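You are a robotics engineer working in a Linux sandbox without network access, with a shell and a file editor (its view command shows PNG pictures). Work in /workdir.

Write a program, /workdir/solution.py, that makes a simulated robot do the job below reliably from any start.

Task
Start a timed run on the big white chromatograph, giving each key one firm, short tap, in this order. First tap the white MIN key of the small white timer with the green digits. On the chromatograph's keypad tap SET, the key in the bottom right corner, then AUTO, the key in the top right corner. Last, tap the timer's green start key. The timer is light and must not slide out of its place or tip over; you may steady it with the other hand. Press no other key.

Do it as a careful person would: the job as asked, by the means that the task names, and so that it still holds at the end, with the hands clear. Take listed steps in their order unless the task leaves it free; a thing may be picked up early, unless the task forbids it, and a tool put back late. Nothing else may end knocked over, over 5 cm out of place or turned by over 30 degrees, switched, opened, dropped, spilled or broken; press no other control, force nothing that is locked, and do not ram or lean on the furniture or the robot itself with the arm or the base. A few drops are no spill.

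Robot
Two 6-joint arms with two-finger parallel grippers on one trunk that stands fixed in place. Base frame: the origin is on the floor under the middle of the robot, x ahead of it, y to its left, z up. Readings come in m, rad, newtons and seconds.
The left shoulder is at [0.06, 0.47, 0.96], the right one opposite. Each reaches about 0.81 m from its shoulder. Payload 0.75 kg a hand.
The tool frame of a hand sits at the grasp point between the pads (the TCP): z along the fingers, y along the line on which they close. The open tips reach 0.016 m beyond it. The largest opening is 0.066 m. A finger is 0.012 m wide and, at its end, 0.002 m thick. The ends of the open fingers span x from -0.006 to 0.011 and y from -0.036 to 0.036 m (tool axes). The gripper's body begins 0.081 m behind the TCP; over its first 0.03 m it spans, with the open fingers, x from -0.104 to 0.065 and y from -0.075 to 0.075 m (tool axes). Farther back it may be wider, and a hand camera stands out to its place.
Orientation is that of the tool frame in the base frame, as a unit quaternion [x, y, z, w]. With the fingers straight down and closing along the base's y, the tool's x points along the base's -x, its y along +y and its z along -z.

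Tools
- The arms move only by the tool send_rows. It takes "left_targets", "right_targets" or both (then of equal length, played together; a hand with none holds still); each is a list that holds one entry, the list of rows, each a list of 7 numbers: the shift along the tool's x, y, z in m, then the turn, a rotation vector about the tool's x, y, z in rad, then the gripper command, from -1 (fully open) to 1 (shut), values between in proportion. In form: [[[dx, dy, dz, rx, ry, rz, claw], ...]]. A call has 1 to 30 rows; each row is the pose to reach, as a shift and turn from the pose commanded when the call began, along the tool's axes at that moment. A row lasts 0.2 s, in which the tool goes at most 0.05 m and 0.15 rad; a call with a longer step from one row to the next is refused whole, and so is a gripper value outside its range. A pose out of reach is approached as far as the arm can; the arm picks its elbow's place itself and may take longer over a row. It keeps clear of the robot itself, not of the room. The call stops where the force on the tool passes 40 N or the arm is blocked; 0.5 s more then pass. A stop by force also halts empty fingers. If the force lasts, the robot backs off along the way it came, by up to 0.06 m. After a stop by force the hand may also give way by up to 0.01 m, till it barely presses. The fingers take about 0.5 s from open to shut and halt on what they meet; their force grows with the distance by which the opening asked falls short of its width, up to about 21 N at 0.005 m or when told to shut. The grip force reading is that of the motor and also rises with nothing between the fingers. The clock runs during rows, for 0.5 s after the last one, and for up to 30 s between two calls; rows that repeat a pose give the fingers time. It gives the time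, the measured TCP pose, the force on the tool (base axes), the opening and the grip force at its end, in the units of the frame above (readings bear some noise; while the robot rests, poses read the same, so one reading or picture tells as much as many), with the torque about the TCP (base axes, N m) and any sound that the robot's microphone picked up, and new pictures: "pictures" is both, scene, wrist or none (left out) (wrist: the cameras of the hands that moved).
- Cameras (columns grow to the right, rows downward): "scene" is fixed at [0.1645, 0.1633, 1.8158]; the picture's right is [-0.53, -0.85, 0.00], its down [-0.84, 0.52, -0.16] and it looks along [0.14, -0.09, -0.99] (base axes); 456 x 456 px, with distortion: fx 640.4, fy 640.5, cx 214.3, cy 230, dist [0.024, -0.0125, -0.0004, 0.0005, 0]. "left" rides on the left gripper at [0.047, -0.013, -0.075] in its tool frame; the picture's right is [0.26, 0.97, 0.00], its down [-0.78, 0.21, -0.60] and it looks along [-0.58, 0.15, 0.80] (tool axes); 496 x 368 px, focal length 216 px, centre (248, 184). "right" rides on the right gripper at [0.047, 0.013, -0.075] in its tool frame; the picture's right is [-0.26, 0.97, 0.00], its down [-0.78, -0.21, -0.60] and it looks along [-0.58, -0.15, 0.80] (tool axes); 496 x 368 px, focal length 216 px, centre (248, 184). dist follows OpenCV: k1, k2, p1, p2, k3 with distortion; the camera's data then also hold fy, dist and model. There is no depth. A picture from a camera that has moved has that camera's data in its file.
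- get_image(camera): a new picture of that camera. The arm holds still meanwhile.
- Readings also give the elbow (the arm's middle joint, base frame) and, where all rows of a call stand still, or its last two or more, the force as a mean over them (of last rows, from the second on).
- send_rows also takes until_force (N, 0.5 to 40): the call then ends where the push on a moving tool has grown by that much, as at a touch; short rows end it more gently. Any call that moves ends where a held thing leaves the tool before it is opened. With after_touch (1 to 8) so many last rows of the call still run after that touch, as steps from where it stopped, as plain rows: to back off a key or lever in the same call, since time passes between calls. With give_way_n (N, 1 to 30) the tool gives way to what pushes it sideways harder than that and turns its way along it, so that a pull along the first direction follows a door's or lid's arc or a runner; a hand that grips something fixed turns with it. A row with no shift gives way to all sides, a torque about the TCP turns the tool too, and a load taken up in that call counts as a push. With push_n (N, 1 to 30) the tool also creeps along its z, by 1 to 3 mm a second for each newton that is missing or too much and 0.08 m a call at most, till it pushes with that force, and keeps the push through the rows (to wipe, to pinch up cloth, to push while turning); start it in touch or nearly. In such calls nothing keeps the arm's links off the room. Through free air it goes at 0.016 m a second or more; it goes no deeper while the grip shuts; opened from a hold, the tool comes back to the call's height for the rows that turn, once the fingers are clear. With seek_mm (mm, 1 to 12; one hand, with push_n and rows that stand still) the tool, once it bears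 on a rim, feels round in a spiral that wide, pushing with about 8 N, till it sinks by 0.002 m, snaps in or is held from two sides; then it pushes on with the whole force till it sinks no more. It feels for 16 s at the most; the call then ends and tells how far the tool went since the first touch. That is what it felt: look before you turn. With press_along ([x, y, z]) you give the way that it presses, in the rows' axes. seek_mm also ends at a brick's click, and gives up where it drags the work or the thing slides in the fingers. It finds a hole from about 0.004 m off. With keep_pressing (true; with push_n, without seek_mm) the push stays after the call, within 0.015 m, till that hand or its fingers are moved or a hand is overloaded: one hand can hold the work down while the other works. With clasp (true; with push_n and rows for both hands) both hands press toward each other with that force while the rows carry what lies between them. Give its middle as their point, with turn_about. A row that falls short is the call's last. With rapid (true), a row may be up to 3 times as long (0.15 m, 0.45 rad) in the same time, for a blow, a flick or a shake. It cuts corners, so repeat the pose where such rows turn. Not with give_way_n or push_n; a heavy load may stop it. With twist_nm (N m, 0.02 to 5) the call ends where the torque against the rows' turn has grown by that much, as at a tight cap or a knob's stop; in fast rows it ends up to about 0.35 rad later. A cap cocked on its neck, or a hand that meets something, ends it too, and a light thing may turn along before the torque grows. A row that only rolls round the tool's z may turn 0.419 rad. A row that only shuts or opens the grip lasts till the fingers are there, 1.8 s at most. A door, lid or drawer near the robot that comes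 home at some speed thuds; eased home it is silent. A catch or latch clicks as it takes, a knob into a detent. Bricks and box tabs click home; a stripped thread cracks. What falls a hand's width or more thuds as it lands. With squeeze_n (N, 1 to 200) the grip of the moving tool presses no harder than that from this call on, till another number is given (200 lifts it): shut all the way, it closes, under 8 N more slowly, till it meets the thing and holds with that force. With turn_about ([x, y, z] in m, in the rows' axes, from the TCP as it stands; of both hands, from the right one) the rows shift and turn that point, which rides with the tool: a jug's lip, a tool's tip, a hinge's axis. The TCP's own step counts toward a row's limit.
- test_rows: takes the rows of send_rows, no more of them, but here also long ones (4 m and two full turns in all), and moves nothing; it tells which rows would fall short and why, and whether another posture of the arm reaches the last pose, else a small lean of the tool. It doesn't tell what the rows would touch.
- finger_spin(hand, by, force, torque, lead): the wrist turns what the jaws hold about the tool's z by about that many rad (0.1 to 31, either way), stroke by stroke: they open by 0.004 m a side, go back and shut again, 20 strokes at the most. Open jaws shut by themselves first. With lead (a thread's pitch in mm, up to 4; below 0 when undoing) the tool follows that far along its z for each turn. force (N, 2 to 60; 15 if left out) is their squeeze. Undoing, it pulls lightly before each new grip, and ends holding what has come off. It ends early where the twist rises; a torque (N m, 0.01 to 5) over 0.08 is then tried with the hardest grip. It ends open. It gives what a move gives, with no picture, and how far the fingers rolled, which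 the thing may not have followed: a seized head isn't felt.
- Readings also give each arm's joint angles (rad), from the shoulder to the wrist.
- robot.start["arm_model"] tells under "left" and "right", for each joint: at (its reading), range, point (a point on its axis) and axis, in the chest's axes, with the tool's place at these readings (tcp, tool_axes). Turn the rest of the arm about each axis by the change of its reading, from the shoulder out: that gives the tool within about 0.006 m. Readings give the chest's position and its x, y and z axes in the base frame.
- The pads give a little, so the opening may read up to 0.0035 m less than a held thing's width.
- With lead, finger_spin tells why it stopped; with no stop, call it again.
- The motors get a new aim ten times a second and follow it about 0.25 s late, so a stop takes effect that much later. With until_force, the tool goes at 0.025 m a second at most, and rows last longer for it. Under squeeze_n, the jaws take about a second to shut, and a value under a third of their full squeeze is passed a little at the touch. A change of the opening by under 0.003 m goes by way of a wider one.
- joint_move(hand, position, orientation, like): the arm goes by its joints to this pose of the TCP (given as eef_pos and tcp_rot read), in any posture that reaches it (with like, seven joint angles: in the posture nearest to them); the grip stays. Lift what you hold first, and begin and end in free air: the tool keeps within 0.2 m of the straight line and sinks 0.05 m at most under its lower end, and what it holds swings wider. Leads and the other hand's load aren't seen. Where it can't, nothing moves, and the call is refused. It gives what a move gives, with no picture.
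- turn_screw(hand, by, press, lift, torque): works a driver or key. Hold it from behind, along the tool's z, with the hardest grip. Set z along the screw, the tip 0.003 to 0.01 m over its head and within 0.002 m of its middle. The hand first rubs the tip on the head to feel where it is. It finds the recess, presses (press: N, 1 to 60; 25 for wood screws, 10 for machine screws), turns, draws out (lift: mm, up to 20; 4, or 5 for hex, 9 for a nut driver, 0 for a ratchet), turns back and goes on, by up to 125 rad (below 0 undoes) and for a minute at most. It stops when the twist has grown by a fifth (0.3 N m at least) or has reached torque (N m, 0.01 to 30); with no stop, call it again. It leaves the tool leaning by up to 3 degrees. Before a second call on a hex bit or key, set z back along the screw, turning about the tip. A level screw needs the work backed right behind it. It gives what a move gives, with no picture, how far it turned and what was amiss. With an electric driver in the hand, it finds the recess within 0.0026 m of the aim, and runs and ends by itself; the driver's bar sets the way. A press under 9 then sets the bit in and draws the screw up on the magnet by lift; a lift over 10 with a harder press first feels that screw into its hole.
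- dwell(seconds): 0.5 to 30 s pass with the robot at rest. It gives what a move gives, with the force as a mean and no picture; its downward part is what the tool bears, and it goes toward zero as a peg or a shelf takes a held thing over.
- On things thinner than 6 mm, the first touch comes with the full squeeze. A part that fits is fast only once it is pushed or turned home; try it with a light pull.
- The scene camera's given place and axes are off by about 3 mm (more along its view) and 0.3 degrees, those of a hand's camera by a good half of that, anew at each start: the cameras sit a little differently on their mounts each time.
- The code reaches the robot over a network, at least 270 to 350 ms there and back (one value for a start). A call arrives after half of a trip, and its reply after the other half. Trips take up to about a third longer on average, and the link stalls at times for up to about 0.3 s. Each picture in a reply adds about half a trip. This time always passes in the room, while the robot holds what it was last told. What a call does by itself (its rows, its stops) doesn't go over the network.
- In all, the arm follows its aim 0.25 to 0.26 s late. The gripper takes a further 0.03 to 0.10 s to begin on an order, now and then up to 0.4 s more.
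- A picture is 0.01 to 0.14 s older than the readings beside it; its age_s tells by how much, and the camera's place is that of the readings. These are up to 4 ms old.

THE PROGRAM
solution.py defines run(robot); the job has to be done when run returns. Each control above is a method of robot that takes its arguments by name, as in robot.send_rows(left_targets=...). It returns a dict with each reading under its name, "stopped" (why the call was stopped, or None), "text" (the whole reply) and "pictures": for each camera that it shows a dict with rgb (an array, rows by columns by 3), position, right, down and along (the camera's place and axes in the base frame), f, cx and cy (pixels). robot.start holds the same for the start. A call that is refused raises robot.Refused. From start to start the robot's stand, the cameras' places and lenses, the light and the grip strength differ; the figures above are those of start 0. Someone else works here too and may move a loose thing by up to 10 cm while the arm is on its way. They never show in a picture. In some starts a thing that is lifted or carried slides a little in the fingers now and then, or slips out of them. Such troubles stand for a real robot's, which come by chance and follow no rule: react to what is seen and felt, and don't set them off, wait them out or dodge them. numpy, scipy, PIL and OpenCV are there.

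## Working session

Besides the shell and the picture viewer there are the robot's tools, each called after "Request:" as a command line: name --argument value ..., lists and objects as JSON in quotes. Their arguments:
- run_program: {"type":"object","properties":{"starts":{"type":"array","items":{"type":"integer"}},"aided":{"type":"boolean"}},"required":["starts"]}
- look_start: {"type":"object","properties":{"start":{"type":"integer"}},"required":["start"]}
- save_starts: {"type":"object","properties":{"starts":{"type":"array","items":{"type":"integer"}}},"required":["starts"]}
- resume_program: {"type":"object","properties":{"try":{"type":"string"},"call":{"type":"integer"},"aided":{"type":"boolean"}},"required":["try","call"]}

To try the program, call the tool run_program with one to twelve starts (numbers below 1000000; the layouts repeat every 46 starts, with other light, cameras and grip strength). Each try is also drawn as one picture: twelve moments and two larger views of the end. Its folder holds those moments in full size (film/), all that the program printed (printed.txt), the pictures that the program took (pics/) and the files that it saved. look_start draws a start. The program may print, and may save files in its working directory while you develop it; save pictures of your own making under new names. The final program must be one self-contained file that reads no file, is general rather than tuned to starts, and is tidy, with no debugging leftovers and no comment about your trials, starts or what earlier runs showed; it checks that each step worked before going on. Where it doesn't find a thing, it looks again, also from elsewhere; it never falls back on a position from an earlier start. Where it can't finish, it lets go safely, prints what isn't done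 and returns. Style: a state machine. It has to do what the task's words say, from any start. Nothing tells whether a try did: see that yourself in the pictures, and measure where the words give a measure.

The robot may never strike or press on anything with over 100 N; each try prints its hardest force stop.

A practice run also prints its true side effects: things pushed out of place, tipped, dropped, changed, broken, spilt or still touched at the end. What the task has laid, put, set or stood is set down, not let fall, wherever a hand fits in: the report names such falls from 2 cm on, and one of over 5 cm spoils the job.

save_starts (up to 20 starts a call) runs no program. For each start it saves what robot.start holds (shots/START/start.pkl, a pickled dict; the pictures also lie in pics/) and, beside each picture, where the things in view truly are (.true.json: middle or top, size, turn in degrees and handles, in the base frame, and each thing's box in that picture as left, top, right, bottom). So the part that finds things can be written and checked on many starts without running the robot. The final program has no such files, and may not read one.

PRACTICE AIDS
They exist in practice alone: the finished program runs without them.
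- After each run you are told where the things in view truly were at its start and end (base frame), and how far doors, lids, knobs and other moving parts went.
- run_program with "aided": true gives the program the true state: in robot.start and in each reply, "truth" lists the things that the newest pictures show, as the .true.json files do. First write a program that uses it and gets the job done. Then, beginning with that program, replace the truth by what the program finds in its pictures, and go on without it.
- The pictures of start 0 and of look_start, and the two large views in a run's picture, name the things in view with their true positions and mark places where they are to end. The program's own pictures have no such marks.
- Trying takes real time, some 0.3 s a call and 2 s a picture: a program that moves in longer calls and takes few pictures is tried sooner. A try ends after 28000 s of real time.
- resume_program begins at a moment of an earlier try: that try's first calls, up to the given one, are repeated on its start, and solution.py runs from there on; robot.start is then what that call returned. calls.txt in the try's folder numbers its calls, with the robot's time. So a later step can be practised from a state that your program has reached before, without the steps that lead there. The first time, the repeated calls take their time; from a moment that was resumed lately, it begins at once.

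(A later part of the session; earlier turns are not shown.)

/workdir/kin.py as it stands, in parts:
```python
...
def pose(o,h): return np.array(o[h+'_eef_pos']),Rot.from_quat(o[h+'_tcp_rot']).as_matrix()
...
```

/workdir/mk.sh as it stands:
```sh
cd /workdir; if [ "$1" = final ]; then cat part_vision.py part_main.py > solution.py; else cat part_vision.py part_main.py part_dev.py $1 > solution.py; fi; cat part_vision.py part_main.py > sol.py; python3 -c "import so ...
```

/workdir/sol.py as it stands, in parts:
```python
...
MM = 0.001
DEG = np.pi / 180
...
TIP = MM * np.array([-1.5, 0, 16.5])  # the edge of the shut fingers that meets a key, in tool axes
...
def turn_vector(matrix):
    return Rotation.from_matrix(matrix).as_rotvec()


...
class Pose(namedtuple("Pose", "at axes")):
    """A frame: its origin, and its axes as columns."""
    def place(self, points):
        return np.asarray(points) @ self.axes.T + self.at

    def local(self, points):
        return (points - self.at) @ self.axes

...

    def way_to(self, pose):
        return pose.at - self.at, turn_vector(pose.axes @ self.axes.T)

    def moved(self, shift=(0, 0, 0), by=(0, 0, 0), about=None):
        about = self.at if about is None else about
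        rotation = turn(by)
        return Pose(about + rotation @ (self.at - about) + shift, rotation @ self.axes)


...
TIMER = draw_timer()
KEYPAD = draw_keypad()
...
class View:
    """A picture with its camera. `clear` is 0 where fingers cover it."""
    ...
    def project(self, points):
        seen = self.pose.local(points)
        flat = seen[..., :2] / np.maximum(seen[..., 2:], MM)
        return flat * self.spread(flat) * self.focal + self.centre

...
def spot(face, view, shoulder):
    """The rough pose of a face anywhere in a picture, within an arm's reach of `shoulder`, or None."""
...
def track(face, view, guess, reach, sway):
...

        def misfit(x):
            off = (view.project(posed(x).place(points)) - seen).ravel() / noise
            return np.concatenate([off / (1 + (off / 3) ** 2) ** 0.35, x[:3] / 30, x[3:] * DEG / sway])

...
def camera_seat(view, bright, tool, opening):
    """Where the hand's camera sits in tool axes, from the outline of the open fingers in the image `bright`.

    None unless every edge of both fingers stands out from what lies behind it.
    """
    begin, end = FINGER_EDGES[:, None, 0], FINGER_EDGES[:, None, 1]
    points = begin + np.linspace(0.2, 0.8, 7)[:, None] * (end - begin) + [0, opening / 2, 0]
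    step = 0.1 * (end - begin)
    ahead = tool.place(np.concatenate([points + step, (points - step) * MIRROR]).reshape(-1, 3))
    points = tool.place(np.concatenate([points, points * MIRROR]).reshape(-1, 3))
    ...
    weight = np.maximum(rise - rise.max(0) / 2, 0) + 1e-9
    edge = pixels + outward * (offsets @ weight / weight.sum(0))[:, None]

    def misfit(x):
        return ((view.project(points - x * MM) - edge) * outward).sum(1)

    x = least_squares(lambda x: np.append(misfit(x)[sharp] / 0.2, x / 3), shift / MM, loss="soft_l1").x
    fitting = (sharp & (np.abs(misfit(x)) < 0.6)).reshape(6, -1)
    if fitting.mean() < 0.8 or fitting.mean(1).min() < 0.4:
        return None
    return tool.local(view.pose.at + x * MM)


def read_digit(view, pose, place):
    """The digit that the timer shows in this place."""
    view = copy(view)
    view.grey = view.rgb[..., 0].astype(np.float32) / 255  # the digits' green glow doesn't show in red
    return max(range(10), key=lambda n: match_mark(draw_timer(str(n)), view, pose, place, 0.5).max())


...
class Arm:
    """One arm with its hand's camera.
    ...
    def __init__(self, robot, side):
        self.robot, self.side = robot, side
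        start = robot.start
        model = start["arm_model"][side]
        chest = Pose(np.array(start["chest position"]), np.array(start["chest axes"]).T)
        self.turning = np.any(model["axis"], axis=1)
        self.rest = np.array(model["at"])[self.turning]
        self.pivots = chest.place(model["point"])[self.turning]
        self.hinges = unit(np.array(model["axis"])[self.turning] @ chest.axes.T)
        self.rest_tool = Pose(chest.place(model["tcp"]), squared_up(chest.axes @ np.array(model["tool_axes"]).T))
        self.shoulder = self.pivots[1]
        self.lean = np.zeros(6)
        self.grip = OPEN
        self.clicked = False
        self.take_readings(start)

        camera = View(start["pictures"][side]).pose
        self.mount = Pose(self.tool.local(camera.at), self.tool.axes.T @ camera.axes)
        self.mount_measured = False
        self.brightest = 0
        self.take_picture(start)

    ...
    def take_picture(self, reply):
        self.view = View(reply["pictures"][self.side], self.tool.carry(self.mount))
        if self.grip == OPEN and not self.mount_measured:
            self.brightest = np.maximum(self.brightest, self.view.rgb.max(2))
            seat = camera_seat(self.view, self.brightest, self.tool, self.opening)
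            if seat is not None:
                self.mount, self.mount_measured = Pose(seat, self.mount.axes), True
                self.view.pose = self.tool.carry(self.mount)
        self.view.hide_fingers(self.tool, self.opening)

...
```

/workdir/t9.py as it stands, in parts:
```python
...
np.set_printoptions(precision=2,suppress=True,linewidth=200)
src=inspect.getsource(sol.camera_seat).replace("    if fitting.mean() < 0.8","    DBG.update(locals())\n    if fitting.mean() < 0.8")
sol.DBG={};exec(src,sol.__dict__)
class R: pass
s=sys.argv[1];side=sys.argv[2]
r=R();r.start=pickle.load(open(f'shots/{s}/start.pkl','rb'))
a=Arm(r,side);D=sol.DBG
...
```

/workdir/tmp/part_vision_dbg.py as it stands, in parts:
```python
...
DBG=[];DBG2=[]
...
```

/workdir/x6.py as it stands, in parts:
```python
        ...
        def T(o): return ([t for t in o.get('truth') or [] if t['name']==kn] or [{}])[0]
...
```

View /workdir/tmp/seat.png

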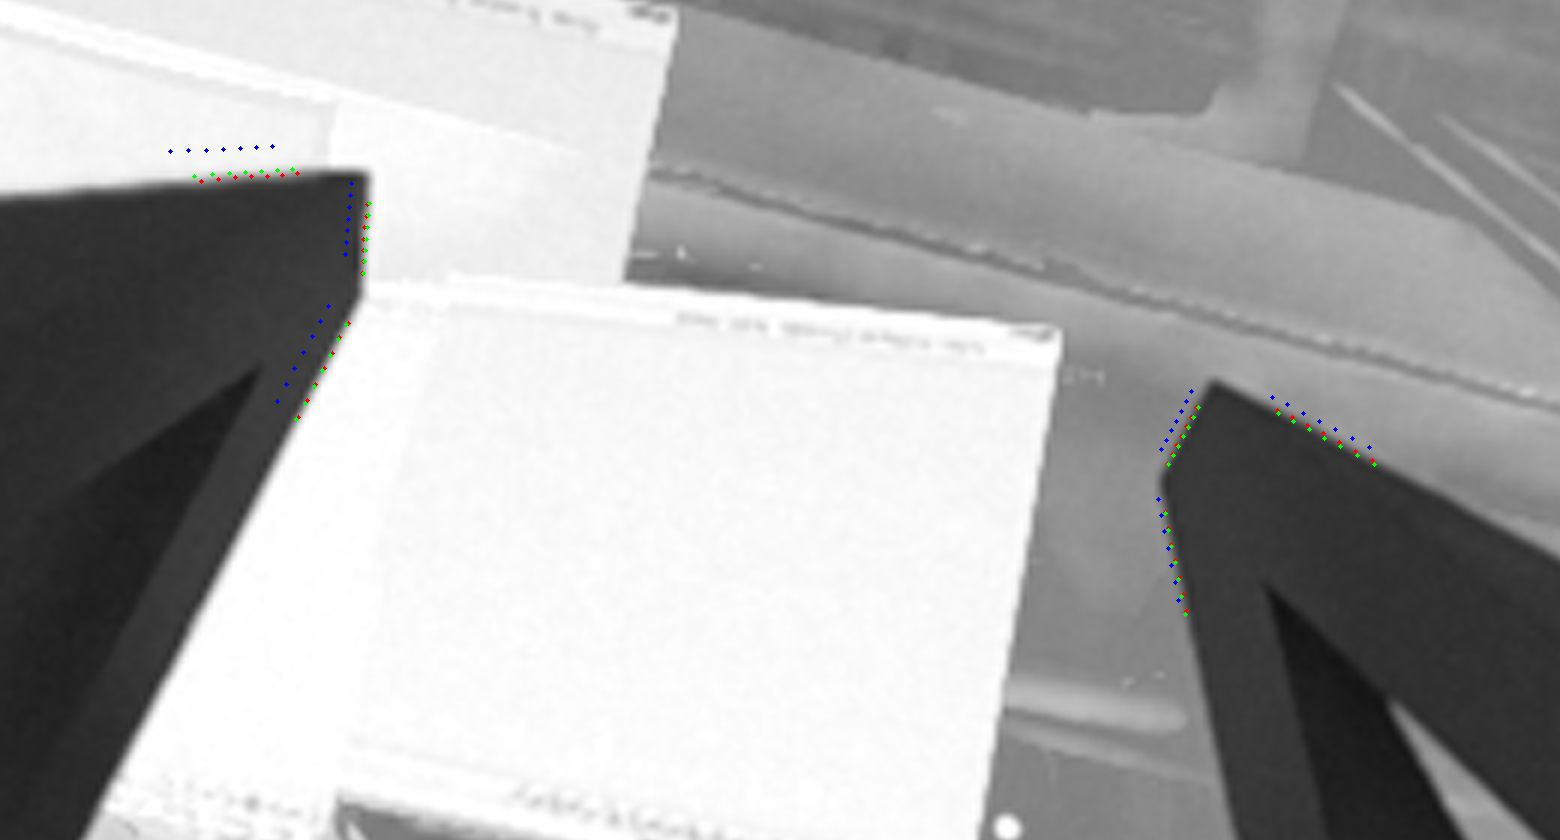

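```bash
cd /workdir && python3 - <<'E'
s=open('part_vision.py').read()
old=s[s.index("    def misfit(x):\n        return ((view.project(points - x * MM)"):s.index("def read_digit")]
new='''    def seated(x):
        return view.pose.moved(x[:3] * MM, x[3:] * DEG)

    def misfit(x):
        return ((view.project(view.pose.place(seated(x).local(points))) - edge) * outward).sum(1)

    x = least_squares(lambda x: np.concatenate([misfit(x)[sharp] / 0.2, x[:3] / 3, x[3:] / 0.1]),
                      np.append(shift / MM, np.zeros(3)), loss="soft_l1").x
    fitting = (sharp & (np.abs(misfit(x)) < 0.6)).reshape(6, -1)
    if fitting.mean() < 0.8 or fitting.mean(1).min() < 0.4:
        return None
    return tool.holding(seated(x))


'''
s=s.replace(old,new)
s=s.replace('''    def way_to(self, pose):''','''    def holding(self, pose):
        """The inverse of `carry`: that pose in this frame."""
        return Pose(self.local(pose.at), self.axes.T @ pose.axes)

    def way_to(self, pose):''')
s=s.replace('"""Where the hand\'s camera sits in tool axes,','"""How the hand\'s camera sits in tool axes,')
open('part_vision.py','w').write(s)
s=open('part_main.py').read()
s=s.replace('''        camera = View(start["pictures"][side]).pose
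        self.mount = Pose(self.tool.local(camera.at), self.tool.axes.T @ camera.axes)
''','''        self.mount = self.tool.holding(View(start["pictures"][side]).pose)
''')
s=s.replace("Pose(seat, self.mount.axes), True","seat, True")
open('part_main.py','w').write(s)
E
cp sol.py sol_old.py; sh mk.sh final; diff sol_old.py sol.py | head -70
cat > t10.py <<'E'
import pickle,sys,glob,os,numpy as np,cv2,inspect
import sol,sol_old
from sol import *
from multiprocessing import Pool
np.set_printoptions(precision=2,suppress=True,linewidth=200)
src=inspect.getsource(sol.camera_seat).replace("    if fitting.mean() < 0.8","    DBG.update(locals())\n    if fitting.mean() < 0.8")
sol.DBG={};exec(src,sol.__dict__)
class R: pass
def f(s):
    r=R();r.start=pickle.load(open(f'shots/{s}/start.pkl','rb'));out=[]
    for side in('left','right'):
        a=Arm(r,side);D=sol.DBG;o=sol_old.Arm(r,side)
        m=np.abs(D['misfit'](D['x']).reshape(6,-1))
        tipd=(a.mount.place(o.mount.local(TIP))-TIP)*1000
        out.append((s,side,a.mount_measured,o.mount_measured,np.median(m,1).max(),D['fitting'].mean(),tipd,turn_vector(o.mount.axes.T@a.mount.axes)/DEG,(D['x'][:3]@a.view.pose.axes)))
    return out
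L=sum(Pool(8).map(f,sorted(os.listdir('shots'),key=int)),[])
for side in('left','right'):
    K=[l for l in L if l[1]==side];G=[l for l in K if l[2] and l[3]]
    print(side,len(K),'new ok',sum(l[2] for l in K),'old ok',sum(l[3] for l in K),'worst edge',np.percentile([l[4] for l in K if l[2]],[50,90,100]),'tip diff',np.std([l[6] for l in G],0),np.abs([l[6] for l in G]).max(0),'rot',np.std([l[7] for l in G],0),np.mean([l[7] for l in G],0),'shift',np.std([l[8] for l in G],0),np.abs([l[8] for l in G]).max(0))
    print([(l[0],round(l[4],2),round(l[5],2)) for l in K if not l[2]])
E
python3 t10.py | sed 's/np.float64//g'
```

```text
86a87,90
>     def holding(self, pose):
>         """The inverse of `carry`: that pose in this frame."""
>         return Pose(self.local(pose.at), self.axes.T @ pose.axes)
> 
349c353
<     """Where the hand's camera sits in tool axes, from the outline of the open fingers in the image `bright`.
---
>     """How the hand's camera sits in tool axes, from the outline of the open fingers in the image `bright`.
373a378,380
>     def seated(x):
>         return view.pose.moved(x[:3] * MM, x[3:] * DEG)
> 
375c382
<         return ((view.project(points - x * MM) - edge) * outward).sum(1)
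---
>         return ((view.project(view.pose.place(seated(x).local(points))) - edge) * outward).sum(1)
377c384,385
<     x = least_squares(lambda x: np.append(misfit(x)[sharp] / 0.2, x / 3), shift / MM, loss="soft_l1").x
---
>     x = least_squares(lambda x: np.concatenate([misfit(x)[sharp] / 0.2, x[:3] / 3, x[3:] / 0.1]),
>                       np.append(shift / MM, np.zeros(3)), loss="soft_l1").x
381c389
<     return tool.local(view.pose.at + x * MM)
---
>     return tool.holding(seated(x))
416,417c424
<         camera = View(start["pictures"][side]).pose
<         self.mount = Pose(self.tool.local(camera.at), self.tool.axes.T @ camera.axes)
---
>         self.mount = self.tool.holding(View(start["pictures"][side]).pose)
434c441
<                 self.mount, self.mount_measured = Pose(seat, self.mount.axes), True
---
>                 self.mount, self.mount_measured = seat, True
left 63 new ok 62 old ok 61 worst edge [4.31 7.44 9.22] tip diff [0.01 0.02 0.01] [0.05 0.05 0.05] rot [0.02 0.04 0.1 ] [-0.    0.   -0.01] shift [1.29 1.29 1.96] [3.46 3.03 5.42]
[('31', (1.71), (0.88))]
right 63 new ok 63 old ok 63 worst edge [ 4.34  6.73 11.23] tip diff [0.01 0.02 0.01] [0.07 0.05 0.04] rot [0.02 0.05 0.11] [ 0.   -0.02  0.03] shift [1.19 1.19 2.45] [2.37 3.86 7.36]
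[]
```

Request:
save_starts --starts '[200,201,202,203,204,205,206,207,208,209,210,211,212,213,214,215,216,217,218,219]'

```text
shots/200: start.pkl, pics/000_scene.true.json, pics/000_right.true.json, pics/000_left.true.json
shots/201: start.pkl, pics/000_scene.true.json, pics/000_right.true.json, pics/000_left.true.json
shots/202: start.pkl, pics/000_scene.true.json, pics/000_right.true.json, pics/000_left.true.json
shots/203: start.pkl, pics/000_scene.true.json, pics/000_right.true.json, pics/000_left.true.json
shots/204: start.pkl, pics/000_scene.true.json, pics/000_right.true.json, pics/000_left.true.json
shots/205: start.pkl, pics/000_scene.true.json, pics/000_right.true.json, pics/000_left.true.json
shots/206: start.pkl, pics/000_scene.true.json, pics/000_right.true.json, pics/000_left.true.json
shots/207: start.pkl, pics/000_scene.true.json, pics/000_right.true.json, pics/000_left.true.json
shots/208: start.pkl, pics/000_scene.true.json, pics/000_right.true.json, pics/000_left.true.json
shots/209: start.pkl, pics/000_scene.true.json, pics/000_right.true.json, pics/000_left.true.json
shots/210: start.pkl, pics/000_scene.true.json, pics/000_right.true.json, pics/000_left.true.json
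shots/211: start.pkl, pics/000_scene.true.json, pics/000_right.true.json, pics/000_left.true.json
shots/212: start.pkl, pics/000_scene.true.json, pics/000_right.true.json, pics/000_left.true.json
shots/213: start.pkl, pics/000_scene.true.json, pics/000_right.true.json, pics/000_left.true.json
shots/214: start.pkl, pics/000_scene.true.json, pics/000_right.true.json, pics/000_left.true.json
shots/215: start.pkl, pics/000_scene.true.json, pics/000_right.true.json, pics/000_left.true.json
shots/216: start.pkl, pics/000_scene.true.json, pics/000_right.true.json, pics/000_left.true.json
shots/217: start.pkl, pics/000_scene.true.json, pics/000_right.true.json, pics/000_left.true.json
shots/218: start.pkl, pics/000_scene.true.json, pics/000_right.true.json, pics/000_left.true.json
shots/219: start.pkl, pics/000_scene.true.json, pics/000_right.true.json, pics/000_left.true.json
```

Request:
save_starts --starts '[220,221,222,223,224,225,226,227,228,229,230,231,232,233,234,235,236,237,238,239]'

```text
shots/220: start.pkl, pics/000_scene.true.json, pics/000_right.true.json, pics/000_left.true.json
shots/221: start.pkl, pics/000_scene.true.json, pics/000_right.true.json, pics/000_left.true.json
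shots/222: start.pkl, pics/000_scene.true.json, pics/000_right.true.json, pics/000_left.true.json
shots/223: start.pkl, pics/000_scene.true.json, pics/000_right.true.json, pics/000_left.true.json
shots/224: start.pkl, pics/000_scene.true.json, pics/000_right.true.json, pics/000_left.true.json
shots/225: start.pkl, pics/000_scene.true.json, pics/000_right.true.json, pics/000_left.true.json
shots/226: start.pkl, pics/000_scene.true.json, pics/000_right.true.json, pics/000_left.true.json
shots/227: start.pkl, pics/000_scene.true.json, pics/000_right.true.json, pics/000_left.true.json
shots/228: start.pkl, pics/000_scene.true.json, pics/000_right.true.json, pics/000_left.true.json
shots/229: start.pkl, pics/000_scene.true.json, pics/000_right.true.json, pics/000_left.true.json
shots/230: start.pkl, pics/000_scene.true.json, pics/000_right.true.json, pics/000_left.true.json
shots/231: start.pkl, pics/000_scene.true.json, pics/000_right.true.json, pics/000_left.true.json
shots/232: start.pkl, pics/000_scene.true.json, pics/000_right.true.json, pics/000_left.true.json
shots/233: start.pkl, pics/000_scene.true.json, pics/000_right.true.json, pics/000_left.true.json
shots/234: start.pkl, pics/000_scene.true.json, pics/000_right.true.json, pics/000_left.true.json
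shots/235: start.pkl, pics/000_scene.true.json, pics/000_right.true.json, pics/000_left.true.json
shots/236: start.pkl, pics/000_scene.true.json, pics/000_right.true.json, pics/000_left.true.json
shots/237: start.pkl, pics/000_scene.true.json, pics/000_right.true.json, pics/000_left.true.json
shots/238: start.pkl, pics/000_scene.true.json, pics/000_right.true.json, pics/000_left.true.json
shots/239: start.pkl, pics/000_scene.true.json, pics/000_right.true.json, pics/000_left.true.json
```

Request:
save_starts --starts '[240,241,242,243,244,245,246,247,248,249,250,251,252,253,254,255,256,257,258,259]'

```text
shots/240: start.pkl, pics/000_scene.true.json, pics/000_right.true.json, pics/000_left.true.json
shots/241: start.pkl, pics/000_scene.true.json, pics/000_right.true.json, pics/000_left.true.json
shots/242: start.pkl, pics/000_scene.true.json, pics/000_right.true.json, pics/000_left.true.json
shots/243: start.pkl, pics/000_scene.true.json, pics/000_right.true.json, pics/000_left.true.json
shots/244: start.pkl, pics/000_scene.true.json, pics/000_right.true.json, pics/000_left.true.json
shots/245: start.pkl, pics/000_scene.true.json, pics/000_right.true.json, pics/000_left.true.json
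shots/246: start.pkl, pics/000_scene.true.json, pics/000_right.true.json, pics/000_left.true.json
shots/247: start.pkl, pics/000_scene.true.json, pics/000_right.true.json, pics/000_left.true.json
shots/248: start.pkl, pics/000_scene.true.json, pics/000_right.true.json, pics/000_left.true.json
shots/249: start.pkl, pics/000_scene.true.json, pics/000_right.true.json, pics/000_left.true.json
shots/250: start.pkl, pics/000_scene.true.json, pics/000_right.true.json, pics/000_left.true.json
shots/251: start.pkl, pics/000_scene.true.json, pics/000_right.true.json, pics/000_left.true.json
shots/252: start.pkl, pics/000_scene.true.json, pics/000_right.true.json, pics/000_left.true.json
shots/253: start.pkl, pics/000_scene.true.json, pics/000_right.true.json, pics/000_left.true.json
shots/254: start.pkl, pics/000_scene.true.json, pics/000_right.true.json, pics/000_left.true.json
shots/255: start.pkl, pics/000_scene.true.json, pics/000_right.true.json, pics/000_left.true.json
shots/256: start.pkl, pics/000_scene.true.json, pics/000_right.true.json, pics/000_left.true.json
shots/257: start.pkl, pics/000_scene.true.json, pics/000_right.true.json, pics/000_left.true.json
shots/258: start.pkl, pics/000_scene.true.json, pics/000_right.true.json, pics/000_left.true.json
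shots/259: start.pkl, pics/000_scene.true.json, pics/000_right.true.json, pics/000_left.true.json
```

Request:
save_starts --starts '[260,261,262,263,264,265,266,267,268,269,270,271,272,273,274,275,276,277,278,279]'

```text
shots/260: start.pkl, pics/000_scene.true.json, pics/000_right.true.json, pics/000_left.true.json
shots/261: start.pkl, pics/000_scene.true.json, pics/000_right.true.json, pics/000_left.true.json
shots/262: start.pkl, pics/000_scene.true.json, pics/000_right.true.json, pics/000_left.true.json
shots/263: start.pkl, pics/000_scene.true.json, pics/000_right.true.json, pics/000_left.true.json
shots/264: start.pkl, pics/000_scene.true.json, pics/000_right.true.json, pics/000_left.true.json
shots/265: start.pkl, pics/000_scene.true.json, pics/000_right.true.json, pics/000_left.true.json
shots/266: start.pkl, pics/000_scene.true.json, pics/000_right.true.json, pics/000_left.true.json
shots/267: start.pkl, pics/000_scene.true.json, pics/000_right.true.json, pics/000_left.true.json
shots/268: start.pkl, pics/000_scene.true.json, pics/000_right.true.json, pics/000_left.true.json
shots/269: start.pkl, pics/000_scene.true.json, pics/000_right.true.json, pics/000_left.true.json
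shots/270: start.pkl, pics/000_scene.true.json, pics/000_right.true.json, pics/000_left.true.json
shots/271: start.pkl, pics/000_scene.true.json, pics/000_right.true.json, pics/000_left.true.json
shots/272: start.pkl, pics/000_scene.true.json, pics/000_right.true.json, pics/000_left.true.json
shots/273: start.pkl, pics/000_scene.true.json, pics/000_right.true.json, pics/000_left.true.json
shots/274: start.pkl, pics/000_scene.true.json, pics/000_right.true.json, pics/000_left.true.json
shots/275: start.pkl, pics/000_scene.true.json, pics/000_right.true.json, pics/000_left.true.json
shots/276: start.pkl, pics/000_scene.true.json, pics/000_right.true.json, pics/000_left.true.json
shots/277: start.pkl, pics/000_scene.true.json, pics/000_right.true.json, pics/000_left.true.json
shots/278: start.pkl, pics/000_scene.true.json, pics/000_right.true.json, pics/000_left.true.json
shots/279: start.pkl, pics/000_scene.true.json, pics/000_right.true.json, pics/000_left.true.json
```

```bash
cd /workdir && sed -i 's|x\[3:\] / 0.1\]|x[3:] / 0.15]|' part_vision.py && sh mk.sh final && sed -i 's|"    DBG.update(locals())\\n|"    mf=misfit(x);DBG.update(locals())\\n|; s|m=np.abs(D\[.misfit.\](D\[.x.\])|m=np.abs(D["mf"]|' t10.py && python3 t10.py | sed 's/np.float64//g'
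cat > t11.py <<'E'
import pickle,sys,glob,os,json,numpy as np,cv2,inspect
from sol import *
from multiprocessing import Pool
np.set_printoptions(precision=2,suppress=True,linewidth=200)
class R: pass
def f(s):
    r=R();r.start=pickle.load(open(f'shots/{s}/start.pkl','rb'));out=[s]
    for side,face in (('left',KEYPAD),('right',TIMER)):
        a=Arm(r,side)
        for v in (a.view,View(r.start['pictures']['scene'])):
            p=spot(face,v,a.shoulder);out.append(None if p is None else p.at)
    return out
L=Pool(8).map(f,sorted(os.listdir('shots'),key=int))
KP=np.array([[.432,.234,.981],[.482,.184,.981],[.432,.184,.981]]);TM=np.array([[.501,-.03,.738],[.551,-.08,.738],[.501,-.08,.738]])
for k,(n,T) in enumerate((('kp hand',KP),('kp scene',KP),('tm hand',TM),('tm scene',TM))):
    e=[(np.linalg.norm(T-l[k+1],axis=1).min(),l[0]) for l in L if l[k+1] is not None]
    print(n,len(e),'of',len(L),[(round(float(a),3),b) for a,b in sorted(e)[-5:]])
print('neither',[l[0] for l in L if l[1] is None and l[2] is None],[l[0] for l in L if l[3] is None and l[4] is None])
E
python3 t11.py
```

```text
left 143 new ok 141 old ok 137 worst edge [0.13 0.2  0.64] tip diff [0.01 0.02 0.02] [0.05 0.07 0.06] rot [0.04 0.06 0.11] [0.   0.   0.01] shift [1.21 1.16 2.18] [3.43 3.02 6.2 ]
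[('31', (1.71), (0.88)), ('273', (0.67), (0.88))]
right 143 new ok 143 old ok 142 worst edge [0.15 0.28 0.61] tip diff [0.02 0.02 0.02] [0.07 0.05 0.07] rot [0.04 0.06 0.12] [ 0.   -0.02  0.03] shift [1.23 1.13 2.43] [3.01 3.85 7.35]
[]
kp hand 127 of 143 [(0.028, '220'), (0.029, '2002'), (0.031, '24'), (0.031, '254'), (0.032, '208')]
kp scene 42 of 143 [(0.027, '31'), (0.031, '1001'), (0.031, '249'), (0.033, '277'), (0.041, '22')]
tm hand 141 of 143 [(0.05, '228'), (0.052, '222'), (0.054, '215'), (0.06, '101'), (0.065, '250')]
tm scene 141 of 143 [(0.036, '236'), (0.037, '232'), (0.055, '259'), (0.083, '223'), (0.095, '32')]
neither ['29', '30', '32', '48', '201', '213', '218', '251', '258', '50005'] []
```

```bash
cd /workdir && cat > solution.py <<'E'
def run(robot):
    s=robot.start
    print({k:s.get(k) for k in ('heard','stopped','time','left_contact_force','right_contact_force','left_eef_pos','right_eef_pos')})
E
```

```text
(no output)
```

Request:
resume_program --try "024_start101" --call 29

```text
start 101: the program ran to its end; ended at 73 s after 0 calls; force stops 0; side effects: none; picture: runs/030_start101/film.png
truly, at the start (base frame, m): timer min key middle [0.501, 0.0, 0.738], slid to -0.0 (shut 0.0, open 0.002); set key on the white chromatograph middle [0.432, 0.188, 0.837], slid to -0.0 (shut 0.0, open 0.002); auto key on the white chromatograph middle [0.432, 0.188, 1.017], slid to -0.0 (shut 0.0, open 0.002); timer start key middle [0.501, -0.03, 0.738], slid to -0.0 (shut 0.0, open 0.002); start key on the white chromatograph middle [0.432, 0.28, 1.017], slid to -0.0 (shut 0.0, open 0.002); stop key on the white chromatograph middle [0.432, 0.234, 1.017], slid to -0.0 (shut 0.0, open 0.002); wash vial middle [0.505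, 0.2, 1.223], turned -91.0 degrees; heat key on the white chromatograph middle [0.432, 0.28, 0.981], slid to -0.0 (shut 0.0, open 0.002); cool key on the white chromatograph middle [0.432, 0.234, 0.981], slid to -0.0 (shut 0.0, open 0.002); sampler carousel middle [0.54, 0.235, 1.214], turned to 0.0 degrees (shut 0.0, open 360.0); disc tray middle [0.502, -0.573, 1.04], slid to 0.0 (shut 0.0, open 0.145); ignite key on the white chromatograph middle [0.432, 0.188, 0.981], slid to -0.0 (shut 0.0, open 0.002); seven key on the white chromatograph middle [0.432, 0.28, 0.945], slid to -0.0 (shut 0.0, open 0.002); eight key on the white chromatograph middle [0.432, 0.234, 0.945], slid to -0.0 (shut 0.0, open 0.002); nine key on the white chromatograph middle [0.432, 0.188, 0.945], slid to -0.0 (shut 0.0, open 0.002); wash vial middle [0.575, 0.2, 1.223], turned -104.0 degrees
truly, at the end (base frame, m): timer min key middle [0.502, 0.001, 0.738], slid to -0.0 (shut 0.0, open 0.002); set key on the white chromatograph middle [0.432, 0.188, 0.837], slid to -0.0 (shut 0.0, open 0.002); auto key on the white chromatograph middle [0.432, 0.188, 1.017], slid to -0.0 (shut 0.0, open 0.002); timer start key middle [0.502, -0.029, 0.738], slid to -0.0 (shut 0.0, open 0.002); timer clear key middle [0.502, -0.059, 0.738], slid to -0.0 (shut 0.0, open 0.002); bench timer middle [0.526, -0.03, 0.737], turned -91.0 degrees; cool key on the white chromatograph middle [0.432, 0.234, 0.981], slid to -0.0 (shut 0.0, open 0.002); heat key on the white chromatograph middle [0.432, 0.28, 0.981], slid to -0.0 (shut 0.0, open 0.002); stop key on the white chromatograph middle [0.432, 0.234, 1.017], slid to -0.0 (shut 0.0, open 0.002); start key on the white chromatograph middle [0.432, 0.28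, 1.017], slid to -0.0 (shut 0.0, open 0.002); eight key on the white chromatograph middle [0.432, 0.234, 0.945], slid to -0.0 (shut 0.0, open 0.002); seven key on the white chromatograph middle [0.432, 0.28, 0.945], slid to -0.0 (shut 0.0, open 0.002); ignite key on the white chromatograph middle [0.432, 0.188, 0.981], slid to -0.0 (shut 0.0, open 0.002); nine key on the white chromatograph middle [0.432, 0.188, 0.945], slid to -0.0 (shut 0.0, open 0.002); five key on the white chromatograph middle [0.432, 0.234, 0.909], slid to -0.0 (shut 0.0, open 0.002); four key on the white chromatograph middle [0.432, 0.28, 0.909], slid to -0.0 (shut 0.0, open 0.002)
truly, parts that move: timer min key slides from 0 (shut) to 2 (open) mm: -0 at the start, -0 to -0 on the way, -0 at the end; set key on the white chromatograph slides from 0 (shut) to 2 (open) mm: -0 at the start, -0 to -0 on the way, -0 at the end; auto key on the white chromatograph slides from 0 (shut) to 2 (open) mm: -0 at the start, -0 to -0 on the way, -0 at the end; timer start key slides from 0 (shut) to 2 (open) mm: -0 at the start, -0 to -0 on the way, -0 at the end; start key on the white chromatograph slides from 0 (shut) to 2 (open) mm: -0 at the start, -0 to -0 on the way, -0 at the end; stop key on the white chromatograph slides from 0 (shut) to 2 (open) mm: -0 at the start, -0 to -0 on the way, -0 at the end; heat key on the white chromatograph slides from 0 (shut) to 2 (open) mm: -0 at the start, -0 to -0 on the way, -0 at the end; cool key on the white chromatograph slides from 0 (shut) to 2 (open) mm: -0 at the start, -0 to -0 on the way, -0 at the end
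{'heard': None, 'stopped': None, 'time': 73.0, 'left_contact_force': [1.9, -6.1, -4.3], 'right_contact_force': [12.4, 16.9, -6.8], 'left_eef_pos': [0.2907, 0.2491, 1.0046], 'right_eef_pos': [0.4536, -0.0144, 0.8346]}
```

Request:
resume_program --try "024_start106" --call 15

```text
start 106: the program ran to its end; ended at 41 s after 0 calls; force stops 1, the hardest at 40 N; side effects: none; picture: runs/031_start106/film.png
truly, at the start (base frame, m): timer min key middle [0.501, -0.05, 0.738], slid to -0.0 (shut 0.0, open 0.002); set key on the white chromatograph middle [0.432, 0.138, 0.837], slid to -0.0 (shut 0.0, open 0.002); auto key on the white chromatograph middle [0.432, 0.138, 1.017], slid to -0.0 (shut 0.0, open 0.002); timer start key middle [0.501, -0.08, 0.738], slid to -0.0 (shut 0.0, open 0.002); stop key on the white chromatograph middle [0.432, 0.184, 1.017], slid to -0.0 (shut 0.0, open 0.002); start key on the white chromatograph middle [0.432, 0.23, 1.017], slid to -0.0 (shut 0.0, open 0.002); cool key on the white chromatograph middle [0.432, 0.184, 0.981], slid to -0.0 (shut 0.0, open 0.002); heat key on the white chromatograph middle [0.432, 0.23, 0.981], slid to -0.0 (shut 0.0, open 0.002); ignite key on the white chromatograph middle [0.432, 0.138, 0.981], slid to -0.0 (shut 0.0, open 0.002); eight key on the white chromatograph middle [0.432, 0.184, 0.945], slid to -0.0 (shut 0.0, open 0.002); seven key on the white chromatograph middle [0.432, 0.23, 0.945], slid to -0.0 (shut 0.0, open 0.002); nine key on the white chromatograph middle [0.432, 0.138, 0.945], slid to -0.0 (shut 0.0, open 0.002); five key on the white chromatograph middle [0.432, 0.184, 0.909], slid to -0.0 (shut 0.0, open 0.002); four key on the white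 chromatograph middle [0.432, 0.23, 0.909], slid to -0.0 (shut 0.0, open 0.002); six key on the white chromatograph middle [0.432, 0.138, 0.909], slid to -0.0 (shut 0.0, open 0.002); sampler carousel middle [0.54, 0.185, 1.214], turned to 0.0 degrees (shut 0.0, open 360.0)
truly, at the end (base frame, m): timer min key middle [0.502, -0.05, 0.738], slid to -0.0 (shut 0.0, open 0.002); set key on the white chromatograph middle [0.432, 0.138, 0.837], slid to -0.0 (shut 0.0, open 0.002); auto key on the white chromatograph middle [0.432, 0.138, 1.017], slid to -0.0 (shut 0.0, open 0.002); timer start key middle [0.501, -0.08, 0.738], slid to -0.0 (shut 0.0, open 0.002); zero key on the white chromatograph middle [0.432, 0.184, 0.837], slid to -0.0 (shut 0.0, open 0.002); three key on the white chromatograph middle [0.432, 0.138, 0.873], slid to -0.0 (shut 0.0, open 0.002); two key on the white chromatograph middle [0.432, 0.184, 0.873], slid to -0.0 (shut 0.0, open 0.002); six key on the white chromatograph middle [0.432, 0.138, 0.909], slid to -0.0 (shut 0.0, open 0.002); five key on the white chromatograph middle [0.432, 0.184, 0.909], slid to -0.0 (shut 0.0, open 0.002); flame off key on the white chromatograph middle [0.432, 0.23, 0.837], slid to -0.0 (shut 0.0, open 0.002); white chromatograph mains switch middle [0.427, 0.172, 0.764], turned to 7.0 degrees (shut -7.0, open 7.0); one key on the white chromatograph middle [0.432, 0.23, 0.873], slid to -0.0 (shut 0.0, open 0.002); four key on the white chromatograph middle [0.432, 0.23, 0.909], slid to -0.0 (shut 0.0, open 0.002); nine key on the white chromatograph middle [0.432, 0.138, 0.945], slid to -0.0 (shut 0.0, open 0.002); eight key on the white chromatograph middle [0.432, 0.184, 0.945], slid to -0.0 (shut 0.0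, open 0.002); seven key on the white chromatograph middle [0.432, 0.23, 0.945], slid to -0.0 (shut 0.0, open 0.002)
truly, parts that move: timer min key slides from 0 (shut) to 2 (open) mm: -0 at the start, -0 to -0 on the way, -0 at the end; set key on the white chromatograph slides from 0 (shut) to 2 (open) mm: -0 at the start, -0 to 0.7 on the way, -0 at the end; auto key on the white chromatograph slides from 0 (shut) to 2 (open) mm: -0 at the start, -0 to -0 on the way, -0 at the end; timer start key slides from 0 (shut) to 2 (open) mm: -0 at the start, -0 to -0 on the way, -0 at the end; stop key on the white chromatograph slides from 0 (shut) to 2 (open) mm: -0 at the start, -0 to -0 on the way, -0 at the end; start key on the white chromatograph slides from 0 (shut) to 2 (open) mm: -0 at the start, -0 to -0 on the way, -0 at the end; cool key on the white chromatograph slides from 0 (shut) to 2 (open) mm: -0 at the start, -0 to -0 on the way, -0 at the end; heat key on the white chromatograph slides from 0 (shut) to 2 (open) mm: -0 at the start, -0 to -0 on the way, -0 at the end
{'heard': None, 'stopped': None, 'time': 41.1, 'left_contact_force': [5.6, -9.9, -11.4], 'right_contact_force': [3.5, 3.6, 1.5], 'left_eef_pos': [0.3493, 0.1267, 0.8485], 'right_eef_pos': [0.4041, -0.1683, 0.947]}
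```

```bash
cd /workdir && cat sol_old.py part_dev.py > solution.py; cat x10.py; cat res8.py
```

```text
def _hook(j,r):
    rng=np.random.default_rng(int(abs(r.start['pictures']['scene']['position'][0])*1e6))
    j.steps=[s for _ in range(9) for s in STEPS[1:3] for _ in range(5)];j.station=AT_KEYPAD
    res=[];tap=j.tap;aim=j.aim;P={}
    def am():
        P.update(key=int(j.steps[0].label=='AUTO'),way=rng.uniform(-12,4),wy=rng.uniform(-4,14),depth=rng.uniform(7.5,10.5),ow=rng.uniform(-10,25),oy=rng.uniform(-25,10),ol=rng.uniform(48,66))
        j.station=AT_KEYPAD._replace(way=heading_for(P['way'],P['wy']),rebound=-P['ol']*MM*heading_for(P['ow'],P['oy']))
        j.steps=[s._replace(station=j.station,depth=P['depth']*MM) for s in j.steps]
        return aim()
    def tp():
        out=tap();o=r.log[-1][2]
        res.append(dict(P=dict(P),c=(o.get('heard') or '').count('click'),stop=o['stopped']));del r.log[20:-1];_pk.dump(res,open('res.pkl','wb'));r.short.clear();return out
    j.tap=tp;j.tap_took=lambda:True;j.aim=am
import pickle,sys,glob,numpy as np
np.set_printoptions(precision=1,suppress=True)
for f in sorted(sum((glob.glob(f'runs/{a}_*/res.pkl') for a in sys.argv[1:]),[])):
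    R=pickle.load(open(f,'rb'))
    for k in ('MIN','SET','AUTO','START'):
        B=sorted([r for r in R if r['k']==k],key=lambda r:r['depth'])
        if len(B)>4: print(f[14:-8],k,' '.join('%d:'%d+''.join(str(r['c'])+('S' if r['stop'] else '') for r in B if int(r['depth'])==d) for d in range(4,10)),np.mean([r['tip'] for r in B],0),np.std([r['tip'] for r in B],0))
```

Request:
run_program --starts '[101,106]' --aided true

```text
start 101: the program ran to its end; ended at 77 s after 31 calls; force stops 0; side effects: none; picture: runs/032_start101/film.png
truly, at the start (base frame, m): timer min key middle [0.501, 0.0, 0.738], slid to -0.0 (shut 0.0, open 0.002); set key on the white chromatograph middle [0.432, 0.188, 0.837], slid to -0.0 (shut 0.0, open 0.002); auto key on the white chromatograph middle [0.432, 0.188, 1.017], slid to -0.0 (shut 0.0, open 0.002); timer start key middle [0.501, -0.03, 0.738], slid to -0.0 (shut 0.0, open 0.002); start key on the white chromatograph middle [0.432, 0.28, 1.017], slid to -0.0 (shut 0.0, open 0.002); stop key on the white chromatograph middle [0.432, 0.234, 1.017], slid to -0.0 (shut 0.0, open 0.002); wash vial middle [0.505, 0.2, 1.223], turned -91.0 degrees; heat key on the white chromatograph middle [0.432, 0.28, 0.981], slid to -0.0 (shut 0.0, open 0.002); cool key on the white chromatograph middle [0.432, 0.234, 0.981], slid to -0.0 (shut 0.0, open 0.002); sampler carousel middle [0.54, 0.235, 1.214], turned to 0.0 degrees (shut 0.0, open 360.0); disc tray middle [0.502, -0.573, 1.04], slid to 0.0 (shut 0.0, open 0.145); ignite key on the white chromatograph middle [0.432, 0.188, 0.981], slid to -0.0 (shut 0.0, open 0.002); seven key on the white chromatograph middle [0.432, 0.28, 0.945], slid to -0.0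 (shut 0.0, open 0.002); eight key on the white chromatograph middle [0.432, 0.234, 0.945], slid to -0.0 (shut 0.0, open 0.002); nine key on the white chromatograph middle [0.432, 0.188, 0.945], slid to -0.0 (shut 0.0, open 0.002); wash vial middle [0.575, 0.2, 1.223], turned -104.0 degrees
truly, at the end (base frame, m): timer min key middle [0.502, 0.001, 0.738], slid to -0.0 (shut 0.0, open 0.002); set key on the white chromatograph middle [0.432, 0.188, 0.837], slid to -0.0 (shut 0.0, open 0.002); auto key on the white chromatograph middle [0.432, 0.188, 1.017], slid to -0.0 (shut 0.0, open 0.002); timer start key middle [0.502, -0.029, 0.738], slid to -0.0 (shut 0.0, open 0.002); cool key on the white chromatograph middle [0.432, 0.234, 0.981], slid to -0.0 (shut 0.0, open 0.002); heat key on the white chromatograph middle [0.432, 0.28, 0.981], slid to -0.0 (shut 0.0, open 0.002); stop key on the white chromatograph middle [0.432, 0.234, 1.017], slid to -0.0 (shut 0.0, open 0.002); start key on the white chromatograph middle [0.432, 0.28, 1.017], slid to -0.0 (shut 0.0, open 0.002); eight key on the white chromatograph middle [0.432, 0.234, 0.945], slid to -0.0 (shut 0.0, open 0.002); seven key on the white chromatograph middle [0.432, 0.28, 0.945], slid to -0.0 (shut 0.0, open 0.002); ignite key on the white chromatograph middle [0.432, 0.188, 0.981], slid to -0.0 (shut 0.0, open 0.002); nine key on the white chromatograph middle [0.432, 0.188, 0.945], slid to -0.0 (shut 0.0, open 0.002); five key on the white chromatograph middle [0.432, 0.234, 0.909], slid to -0.0 (shut 0.0, open 0.002); four key on the white chromatograph middle [0.432, 0.28, 0.909], slid to -0.0 (shut 0.0, open 0.002); six key on the white chromatograph middle [0.432, 0.188, 0.909], slid to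 -0.0 (shut 0.0, open 0.002); two key on the white chromatograph middle [0.432, 0.234, 0.873], slid to -0.0 (shut 0.0, open 0.002)
truly, parts that move: timer min key slides from 0 (shut) to 2 (open) mm: -0 at the start, -0 to -0 on the way, -0 at the end; set key on the white chromatograph slides from 0 (shut) to 2 (open) mm: -0 at the start, -0 to -0 on the way, -0 at the end; auto key on the white chromatograph slides from 0 (shut) to 2 (open) mm: -0 at the start, -0 to -0 on the way, -0 at the end; timer start key slides from 0 (shut) to 2 (open) mm: -0 at the start, -0 to -0 on the way, -0 at the end; start key on the white chromatograph slides from 0 (shut) to 2 (open) mm: -0 at the start, -0 to -0 on the way, -0 at the end; stop key on the white chromatograph slides from 0 (shut) to 2 (open) mm: -0 at the start, -0 to -0 on the way, -0 at the end; heat key on the white chromatograph slides from 0 (shut) to 2 (open) mm: -0 at the start, -0 to -0 on the way, -0 at the end; cool key on the white chromatograph slides from 0 (shut) to 2 (open) mm: -0 at the start, -0 to -0 on the way, -0 at the end
0 MIN:2 1 SET:1 AUTO:1 1 START:2 0 8 6

start 106: the program ran to its end; ended at 75 s after 30 calls; force stops 0; side effects: none; picture: runs/032_start106/film.png
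truly, at the start (base frame, m): timer min key middle [0.501, -0.05, 0.738], slid to -0.0 (shut 0.0, open 0.002); set key on the white chromatograph middle [0.432, 0.138, 0.837], slid to -0.0 (shut 0.0, open 0.002); auto key on the white chromatograph middle [0.432, 0.138, 1.017], slid to -0.0 (shut 0.0, open 0.002); timer start key middle [0.501, -0.08, 0.738], slid to -0.0 (shut 0.0, open 0.002); stop key on the white chromatograph middle [0.432, 0.184, 1.017], slid to -0.0 (shut 0.0, open 0.002); start key on the white chromatograph middle [0.432, 0.23, 1.017], slid to -0.0 (shut 0.0, open 0.002); cool key on the white chromatograph middle [0.432, 0.184, 0.981], slid to -0.0 (shut 0.0, open 0.002); heat key on the white chromatograph middle [0.432, 0.23, 0.981], slid to -0.0 (shut 0.0, open 0.002); ignite key on the white chromatograph middle [0.432, 0.138, 0.981], slid to -0.0 (shut 0.0, open 0.002); eight key on the white chromatograph middle [0.432, 0.184, 0.945], slid to -0.0 (shut 0.0, open 0.002); seven key on the white chromatograph middle [0.432, 0.23, 0.945], slid to -0.0 (shut 0.0, open 0.002); nine key on the white chromatograph middle [0.432, 0.138, 0.945], slid to -0.0 (shut 0.0, open 0.002); five key on the white chromatograph middle [0.432, 0.184, 0.909], slid to -0.0 (shut 0.0, open 0.002); four key on the white chromatograph middle [0.432, 0.23, 0.909], slid to -0.0 (shut 0.0, open 0.002); six key on the white chromatograph middle [0.432, 0.138, 0.909], slid to -0.0 (shut 0.0, open 0.002); sampler carousel middle [0.54, 0.185, 1.214], turned to 0.0 degrees (shut 0.0, open 360.0)
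truly, at the end (base frame, m): timer min key middle [0.502, -0.05, 0.738], slid to -0.0 (shut 0.0, open 0.002); set key on the white chromatograph middle [0.432, 0.138, 0.837], slid to -0.0 (shut 0.0, open 0.002); auto key on the white chromatograph middle [0.432, 0.138, 1.017], slid to -0.0 (shut 0.0, open 0.002); timer start key middle [0.502, -0.08, 0.738], slid to -0.0 (shut 0.0, open 0.002); heat key on the white chromatograph middle [0.432, 0.23, 0.981], slid to -0.0 (shut 0.0, open 0.002); start key on the white chromatograph middle [0.432, 0.23, 1.017], slid to -0.0 (shut 0.0, open 0.002); cool key on the white chromatograph middle [0.432, 0.184, 0.981], slid to -0.0 (shut 0.0, open 0.002); stop key on the white chromatograph middle [0.432, 0.184, 1.017], slid to -0.0 (shut 0.0, open 0.002); seven key on the white chromatograph middle [0.432, 0.23, 0.945], slid to -0.0 (shut 0.0, open 0.002); eight key on the white chromatograph middle [0.432, 0.184, 0.945], slid to -0.0 (shut 0.0, open 0.002); ignite key on the white chromatograph middle [0.432, 0.138, 0.981], slid to -0.0 (shut 0.0, open 0.002); four key on the white chromatograph middle [0.432, 0.23, 0.909], slid to -0.0 (shut 0.0, open 0.002); nine key on the white chromatograph middle [0.432, 0.138, 0.945], slid to -0.0 (shut 0.0, open 0.002); five key on the white chromatograph middle [0.432, 0.184, 0.909], slid to -0.0 (shut 0.0, open 0.002); six key on the white chromatograph middle [0.432, 0.138, 0.909], slid to -0.0 (shut 0.0, open 0.002); one key on the white chromatograph middle [0.432, 0.23, 0.873], slid to -0.0 (shut 0.0, open 0.002)
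truly, parts that move: timer min key slides from 0 (shut) to 2 (open) mm: -0 at the start, -0 to -0 on the way, -0 at the end; set key on the white chromatograph slides from 0 (shut) to 2 (open) mm: -0 at the start, -0 to -0 on the way, -0 at the end; auto key on the white chromatograph slides from 0 (shut) to 2 (open) mm: -0 at the start, -0 to -0 on the way, -0 at the end; timer start key slides from 0 (shut) to 2 (open) mm: -0 at the start, -0 to -0 on the way, -0 at the end; stop key on the white chromatograph slides from 0 (shut) to 2 (open) mm: -0 at the start, -0 to -0 on the way, -0 at the end; start key on the white chromatograph slides from 0 (shut) to 2 (open) mm: -0 at the start, -0 to -0 on the way, -0 at the end; cool key on the white chromatograph slides from 0 (shut) to 2 (open) mm: -0 at the start, -0 to -0 on the way, -0 at the end; heat key on the white chromatograph slides from 0 (shut) to 2 (open) mm: -0 at the start, -0 to -0 on the way, -0 at the end
0 MIN:2 1 SET:1 AUTO:1 1 START:1 0 8 6
```

```bash
cd /workdir && sh mk.sh final; grep -l "push_n" *.py; grep -l until_force *.py; for f in x7.py x8.py x9.py; do echo "== $f"; cat $f; done; cat res7.py; ls runs | sed 's/_start/:/' | tr '\n' ' '
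```

```text
== x7.py

def run(robot):
    r=_Rec(robot);res=[]
    rng=np.random.default_rng(int(abs(robot.start['pictures']['scene']['position'][0])*1e6))
    try:
        j=Job(r);j.steps=j.steps[1:];j.station=AT_KEYPAD
        j.find();j.survey();FULL=list(APPROACH)
        def C(o): return (o.get('heard') or '').count('click')
        for n in range(100):
            name=('SET','AUTO')[n//50];j.steps=[(AT_KEYPAD,name)]
            if n%50==0: APPROACH[:]=FULL;j.retreat()
            else: APPROACH[:]=FULL[1:]
            P=dict(key=n//50,way=rng.uniform(-10,10),a=rng.uniform(-4,0),b=rng.uniform(-10,-5),ow=rng.uniform(-25,25),ol=rng.uniform(40,70),oy=rng.uniform(-25,25),wy=rng.uniform(-12,12))
            j.station=AT_KEYPAD._replace(way=pointing(P['way'],P['wy'])[:,2])
            k=KEYPAD.keys[name]
            j.aim();j.attitude=j.arm.tool.axes
            o=j.arm.play([j.before(k,P['a']*MM),j.before(k,P['b']*MM),j.before(k,0).moved(-P['ol']*MM*pointing(P['ow'],P['oy'])[:,2])],rapid=True)
            res.append(dict(P=P,c=C(o),stop=o['stopped']));del r.log[:-1]
            j.station=AT_KEYPAD._replace(way=pointing(0,0)[:,2])
            if o['stopped']: res[-1]['stop2']=j.arm.play([j.before(k,.05)],rapid=True)['stopped']
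            j.choose_attitude();j.arm.play([j.before(k,.07)]*2,rapid=True)
    except Exception: print(_tb.format_exc()[-200:])
    finally: _pk.dump(res,open('res.pkl','wb'))
== x8.py

def _hook(j,r):
    rng=np.random.default_rng(int(abs(r.start['pictures']['scene']['position'][0])*1e6))
    j.steps=[STEPS[0]]*3+[STEPS[3]]*2+[s._replace(depth=rng.uniform(4.5,8.5)*MM) for _ in range(30) for s in STEPS[1:3]]
    res=[];took=j.tap_took;tap=j.tap
    def tp():
        tip=j.panel.local(j.arm.tool.place(TIP))-j.key;out=tap();o=r.log[-1][2]
        res.append(dict(k=j.steps[0].label,depth=j.steps[0].depth/MM,c=(o.get('heard') or '').count('click'),stop=o['stopped'],tip=tip/MM));_pk.dump(res,open('res.pkl','wb'));del r.log[60:-1];return out
    def tk(): r.short.append(str(took())[0]);return True
    j.tap=tp;j.tap_took=tk
== x9.py

def _hook(j,r):
    rng=np.random.default_rng(int(abs(r.start['pictures']['scene']['position'][0])*1e6))
    j.steps=[STEPS[0]]*92
    res=[];tap=j.tap;aim=j.aim;P={}
    def am():
        P.update(way=rng.uniform(56,70),wy=rng.uniform(-20,5),depth=rng.uniform(7.5,11),step=rng.uniform(4,9),ow=rng.uniform(58,78),oy=rng.uniform(-35,0),ol=rng.uniform(58,76))
        j.station=AT_TIMER._replace(way=heading_for(P['way'],P['wy']),rebound=-P['ol']*MM*heading_for(P['ow'],P['oy']))
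        j.steps=[s._replace(station=j.station,depth=P['depth']*MM) for s in j.steps];globals()['PRESS_STEP']=P['step']*MM
        return aim()
    def tp():
        out=tap();o=r.log[-1][2]
        res.append(dict(P=dict(P),c=(o.get('heard') or '').count('click'),stop=o['stopped']));del r.log[20:-1];return out
    def tk():
        res[-1].update(d=read_digit(j.arm.view,j.panel,MINUTES),at=([t for t in r.log[-1][2].get('truth') or [] if t['name']=='timer min key'] or [{}])[0].get('centre'));_pk.dump(res,open('res.pkl','wb'));r.short.clear();return True
    j.tap=tp;j.tap_took=tk;j.aim=am;del APPROACH[0]
import pickle,sys,glob,numpy as np
A=[]
for f in sorted(sum((glob.glob(f'runs/{a}_*/res.pkl') for a in sys.argv[1:]),[])):
    R=pickle.load(open(f,'rb'));A+=R
    print(f.split('/')[1],len(R),'clicks',[np.bincount([r['c'] for r in R if r['P']['key']==k]).tolist() for k in (0,1)],'stops',sum(bool(r['stop']) for r in R),sum(bool(r.get('stop2')) for r in R))
for key in (0,1):
    B=[r for r in A if r['P']['key']==key]
    names=list(A[0]['P'])[1:];X=np.array([[r['P'][n] for n in names] for r in B]);c=np.array([r['c'] for r in B]);s=np.array([bool(r['stop']) for r in B])
    for k,n in enumerate(names):
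        q=np.quantile(X[:,k],[0,.25,.5,.75,1]);print(key,n,' | '.join('%.1f: m%d c%d s%d'%((q[i]+q[i+1])/2,(c[m]==0).sum(),(c[m]>1).sum(),s[m].sum()) for i in range(4) for m in [(X[:,k]>=q[i])&(X[:,k]<=q[i+1])]))
002:1 003:0 004:1 007:0 007:10 007:2 007:3 007:5 007:7 007:8 007:9 008:0 009:0 010:0 011:1 011:2 011:8 011:9 012:1 012:8 012:9 013:1 013:2 013:3 013:5 013:9 014:1 014:5 014:9 015:3 015:4 015:5 016:10 016:11 016:6 016:7 016:8 016:9 017:12 017:13 017:14 017:15 018:16 018:17 018:18 018:19 019:20 019:21 019:22 019:23 020:20 020:22 020:24 021:10 021:17 021:22 021:25 021:26 021:27 022:20 022:21 022:24 022:28 023:0 023:1 023:2 023:3 024:101 024:102 024:103 024:104 024:105 024:106 024:107 024:108 024:109 024:110 024:111 024:112 030:101 031:106 032:101 032:106 
```

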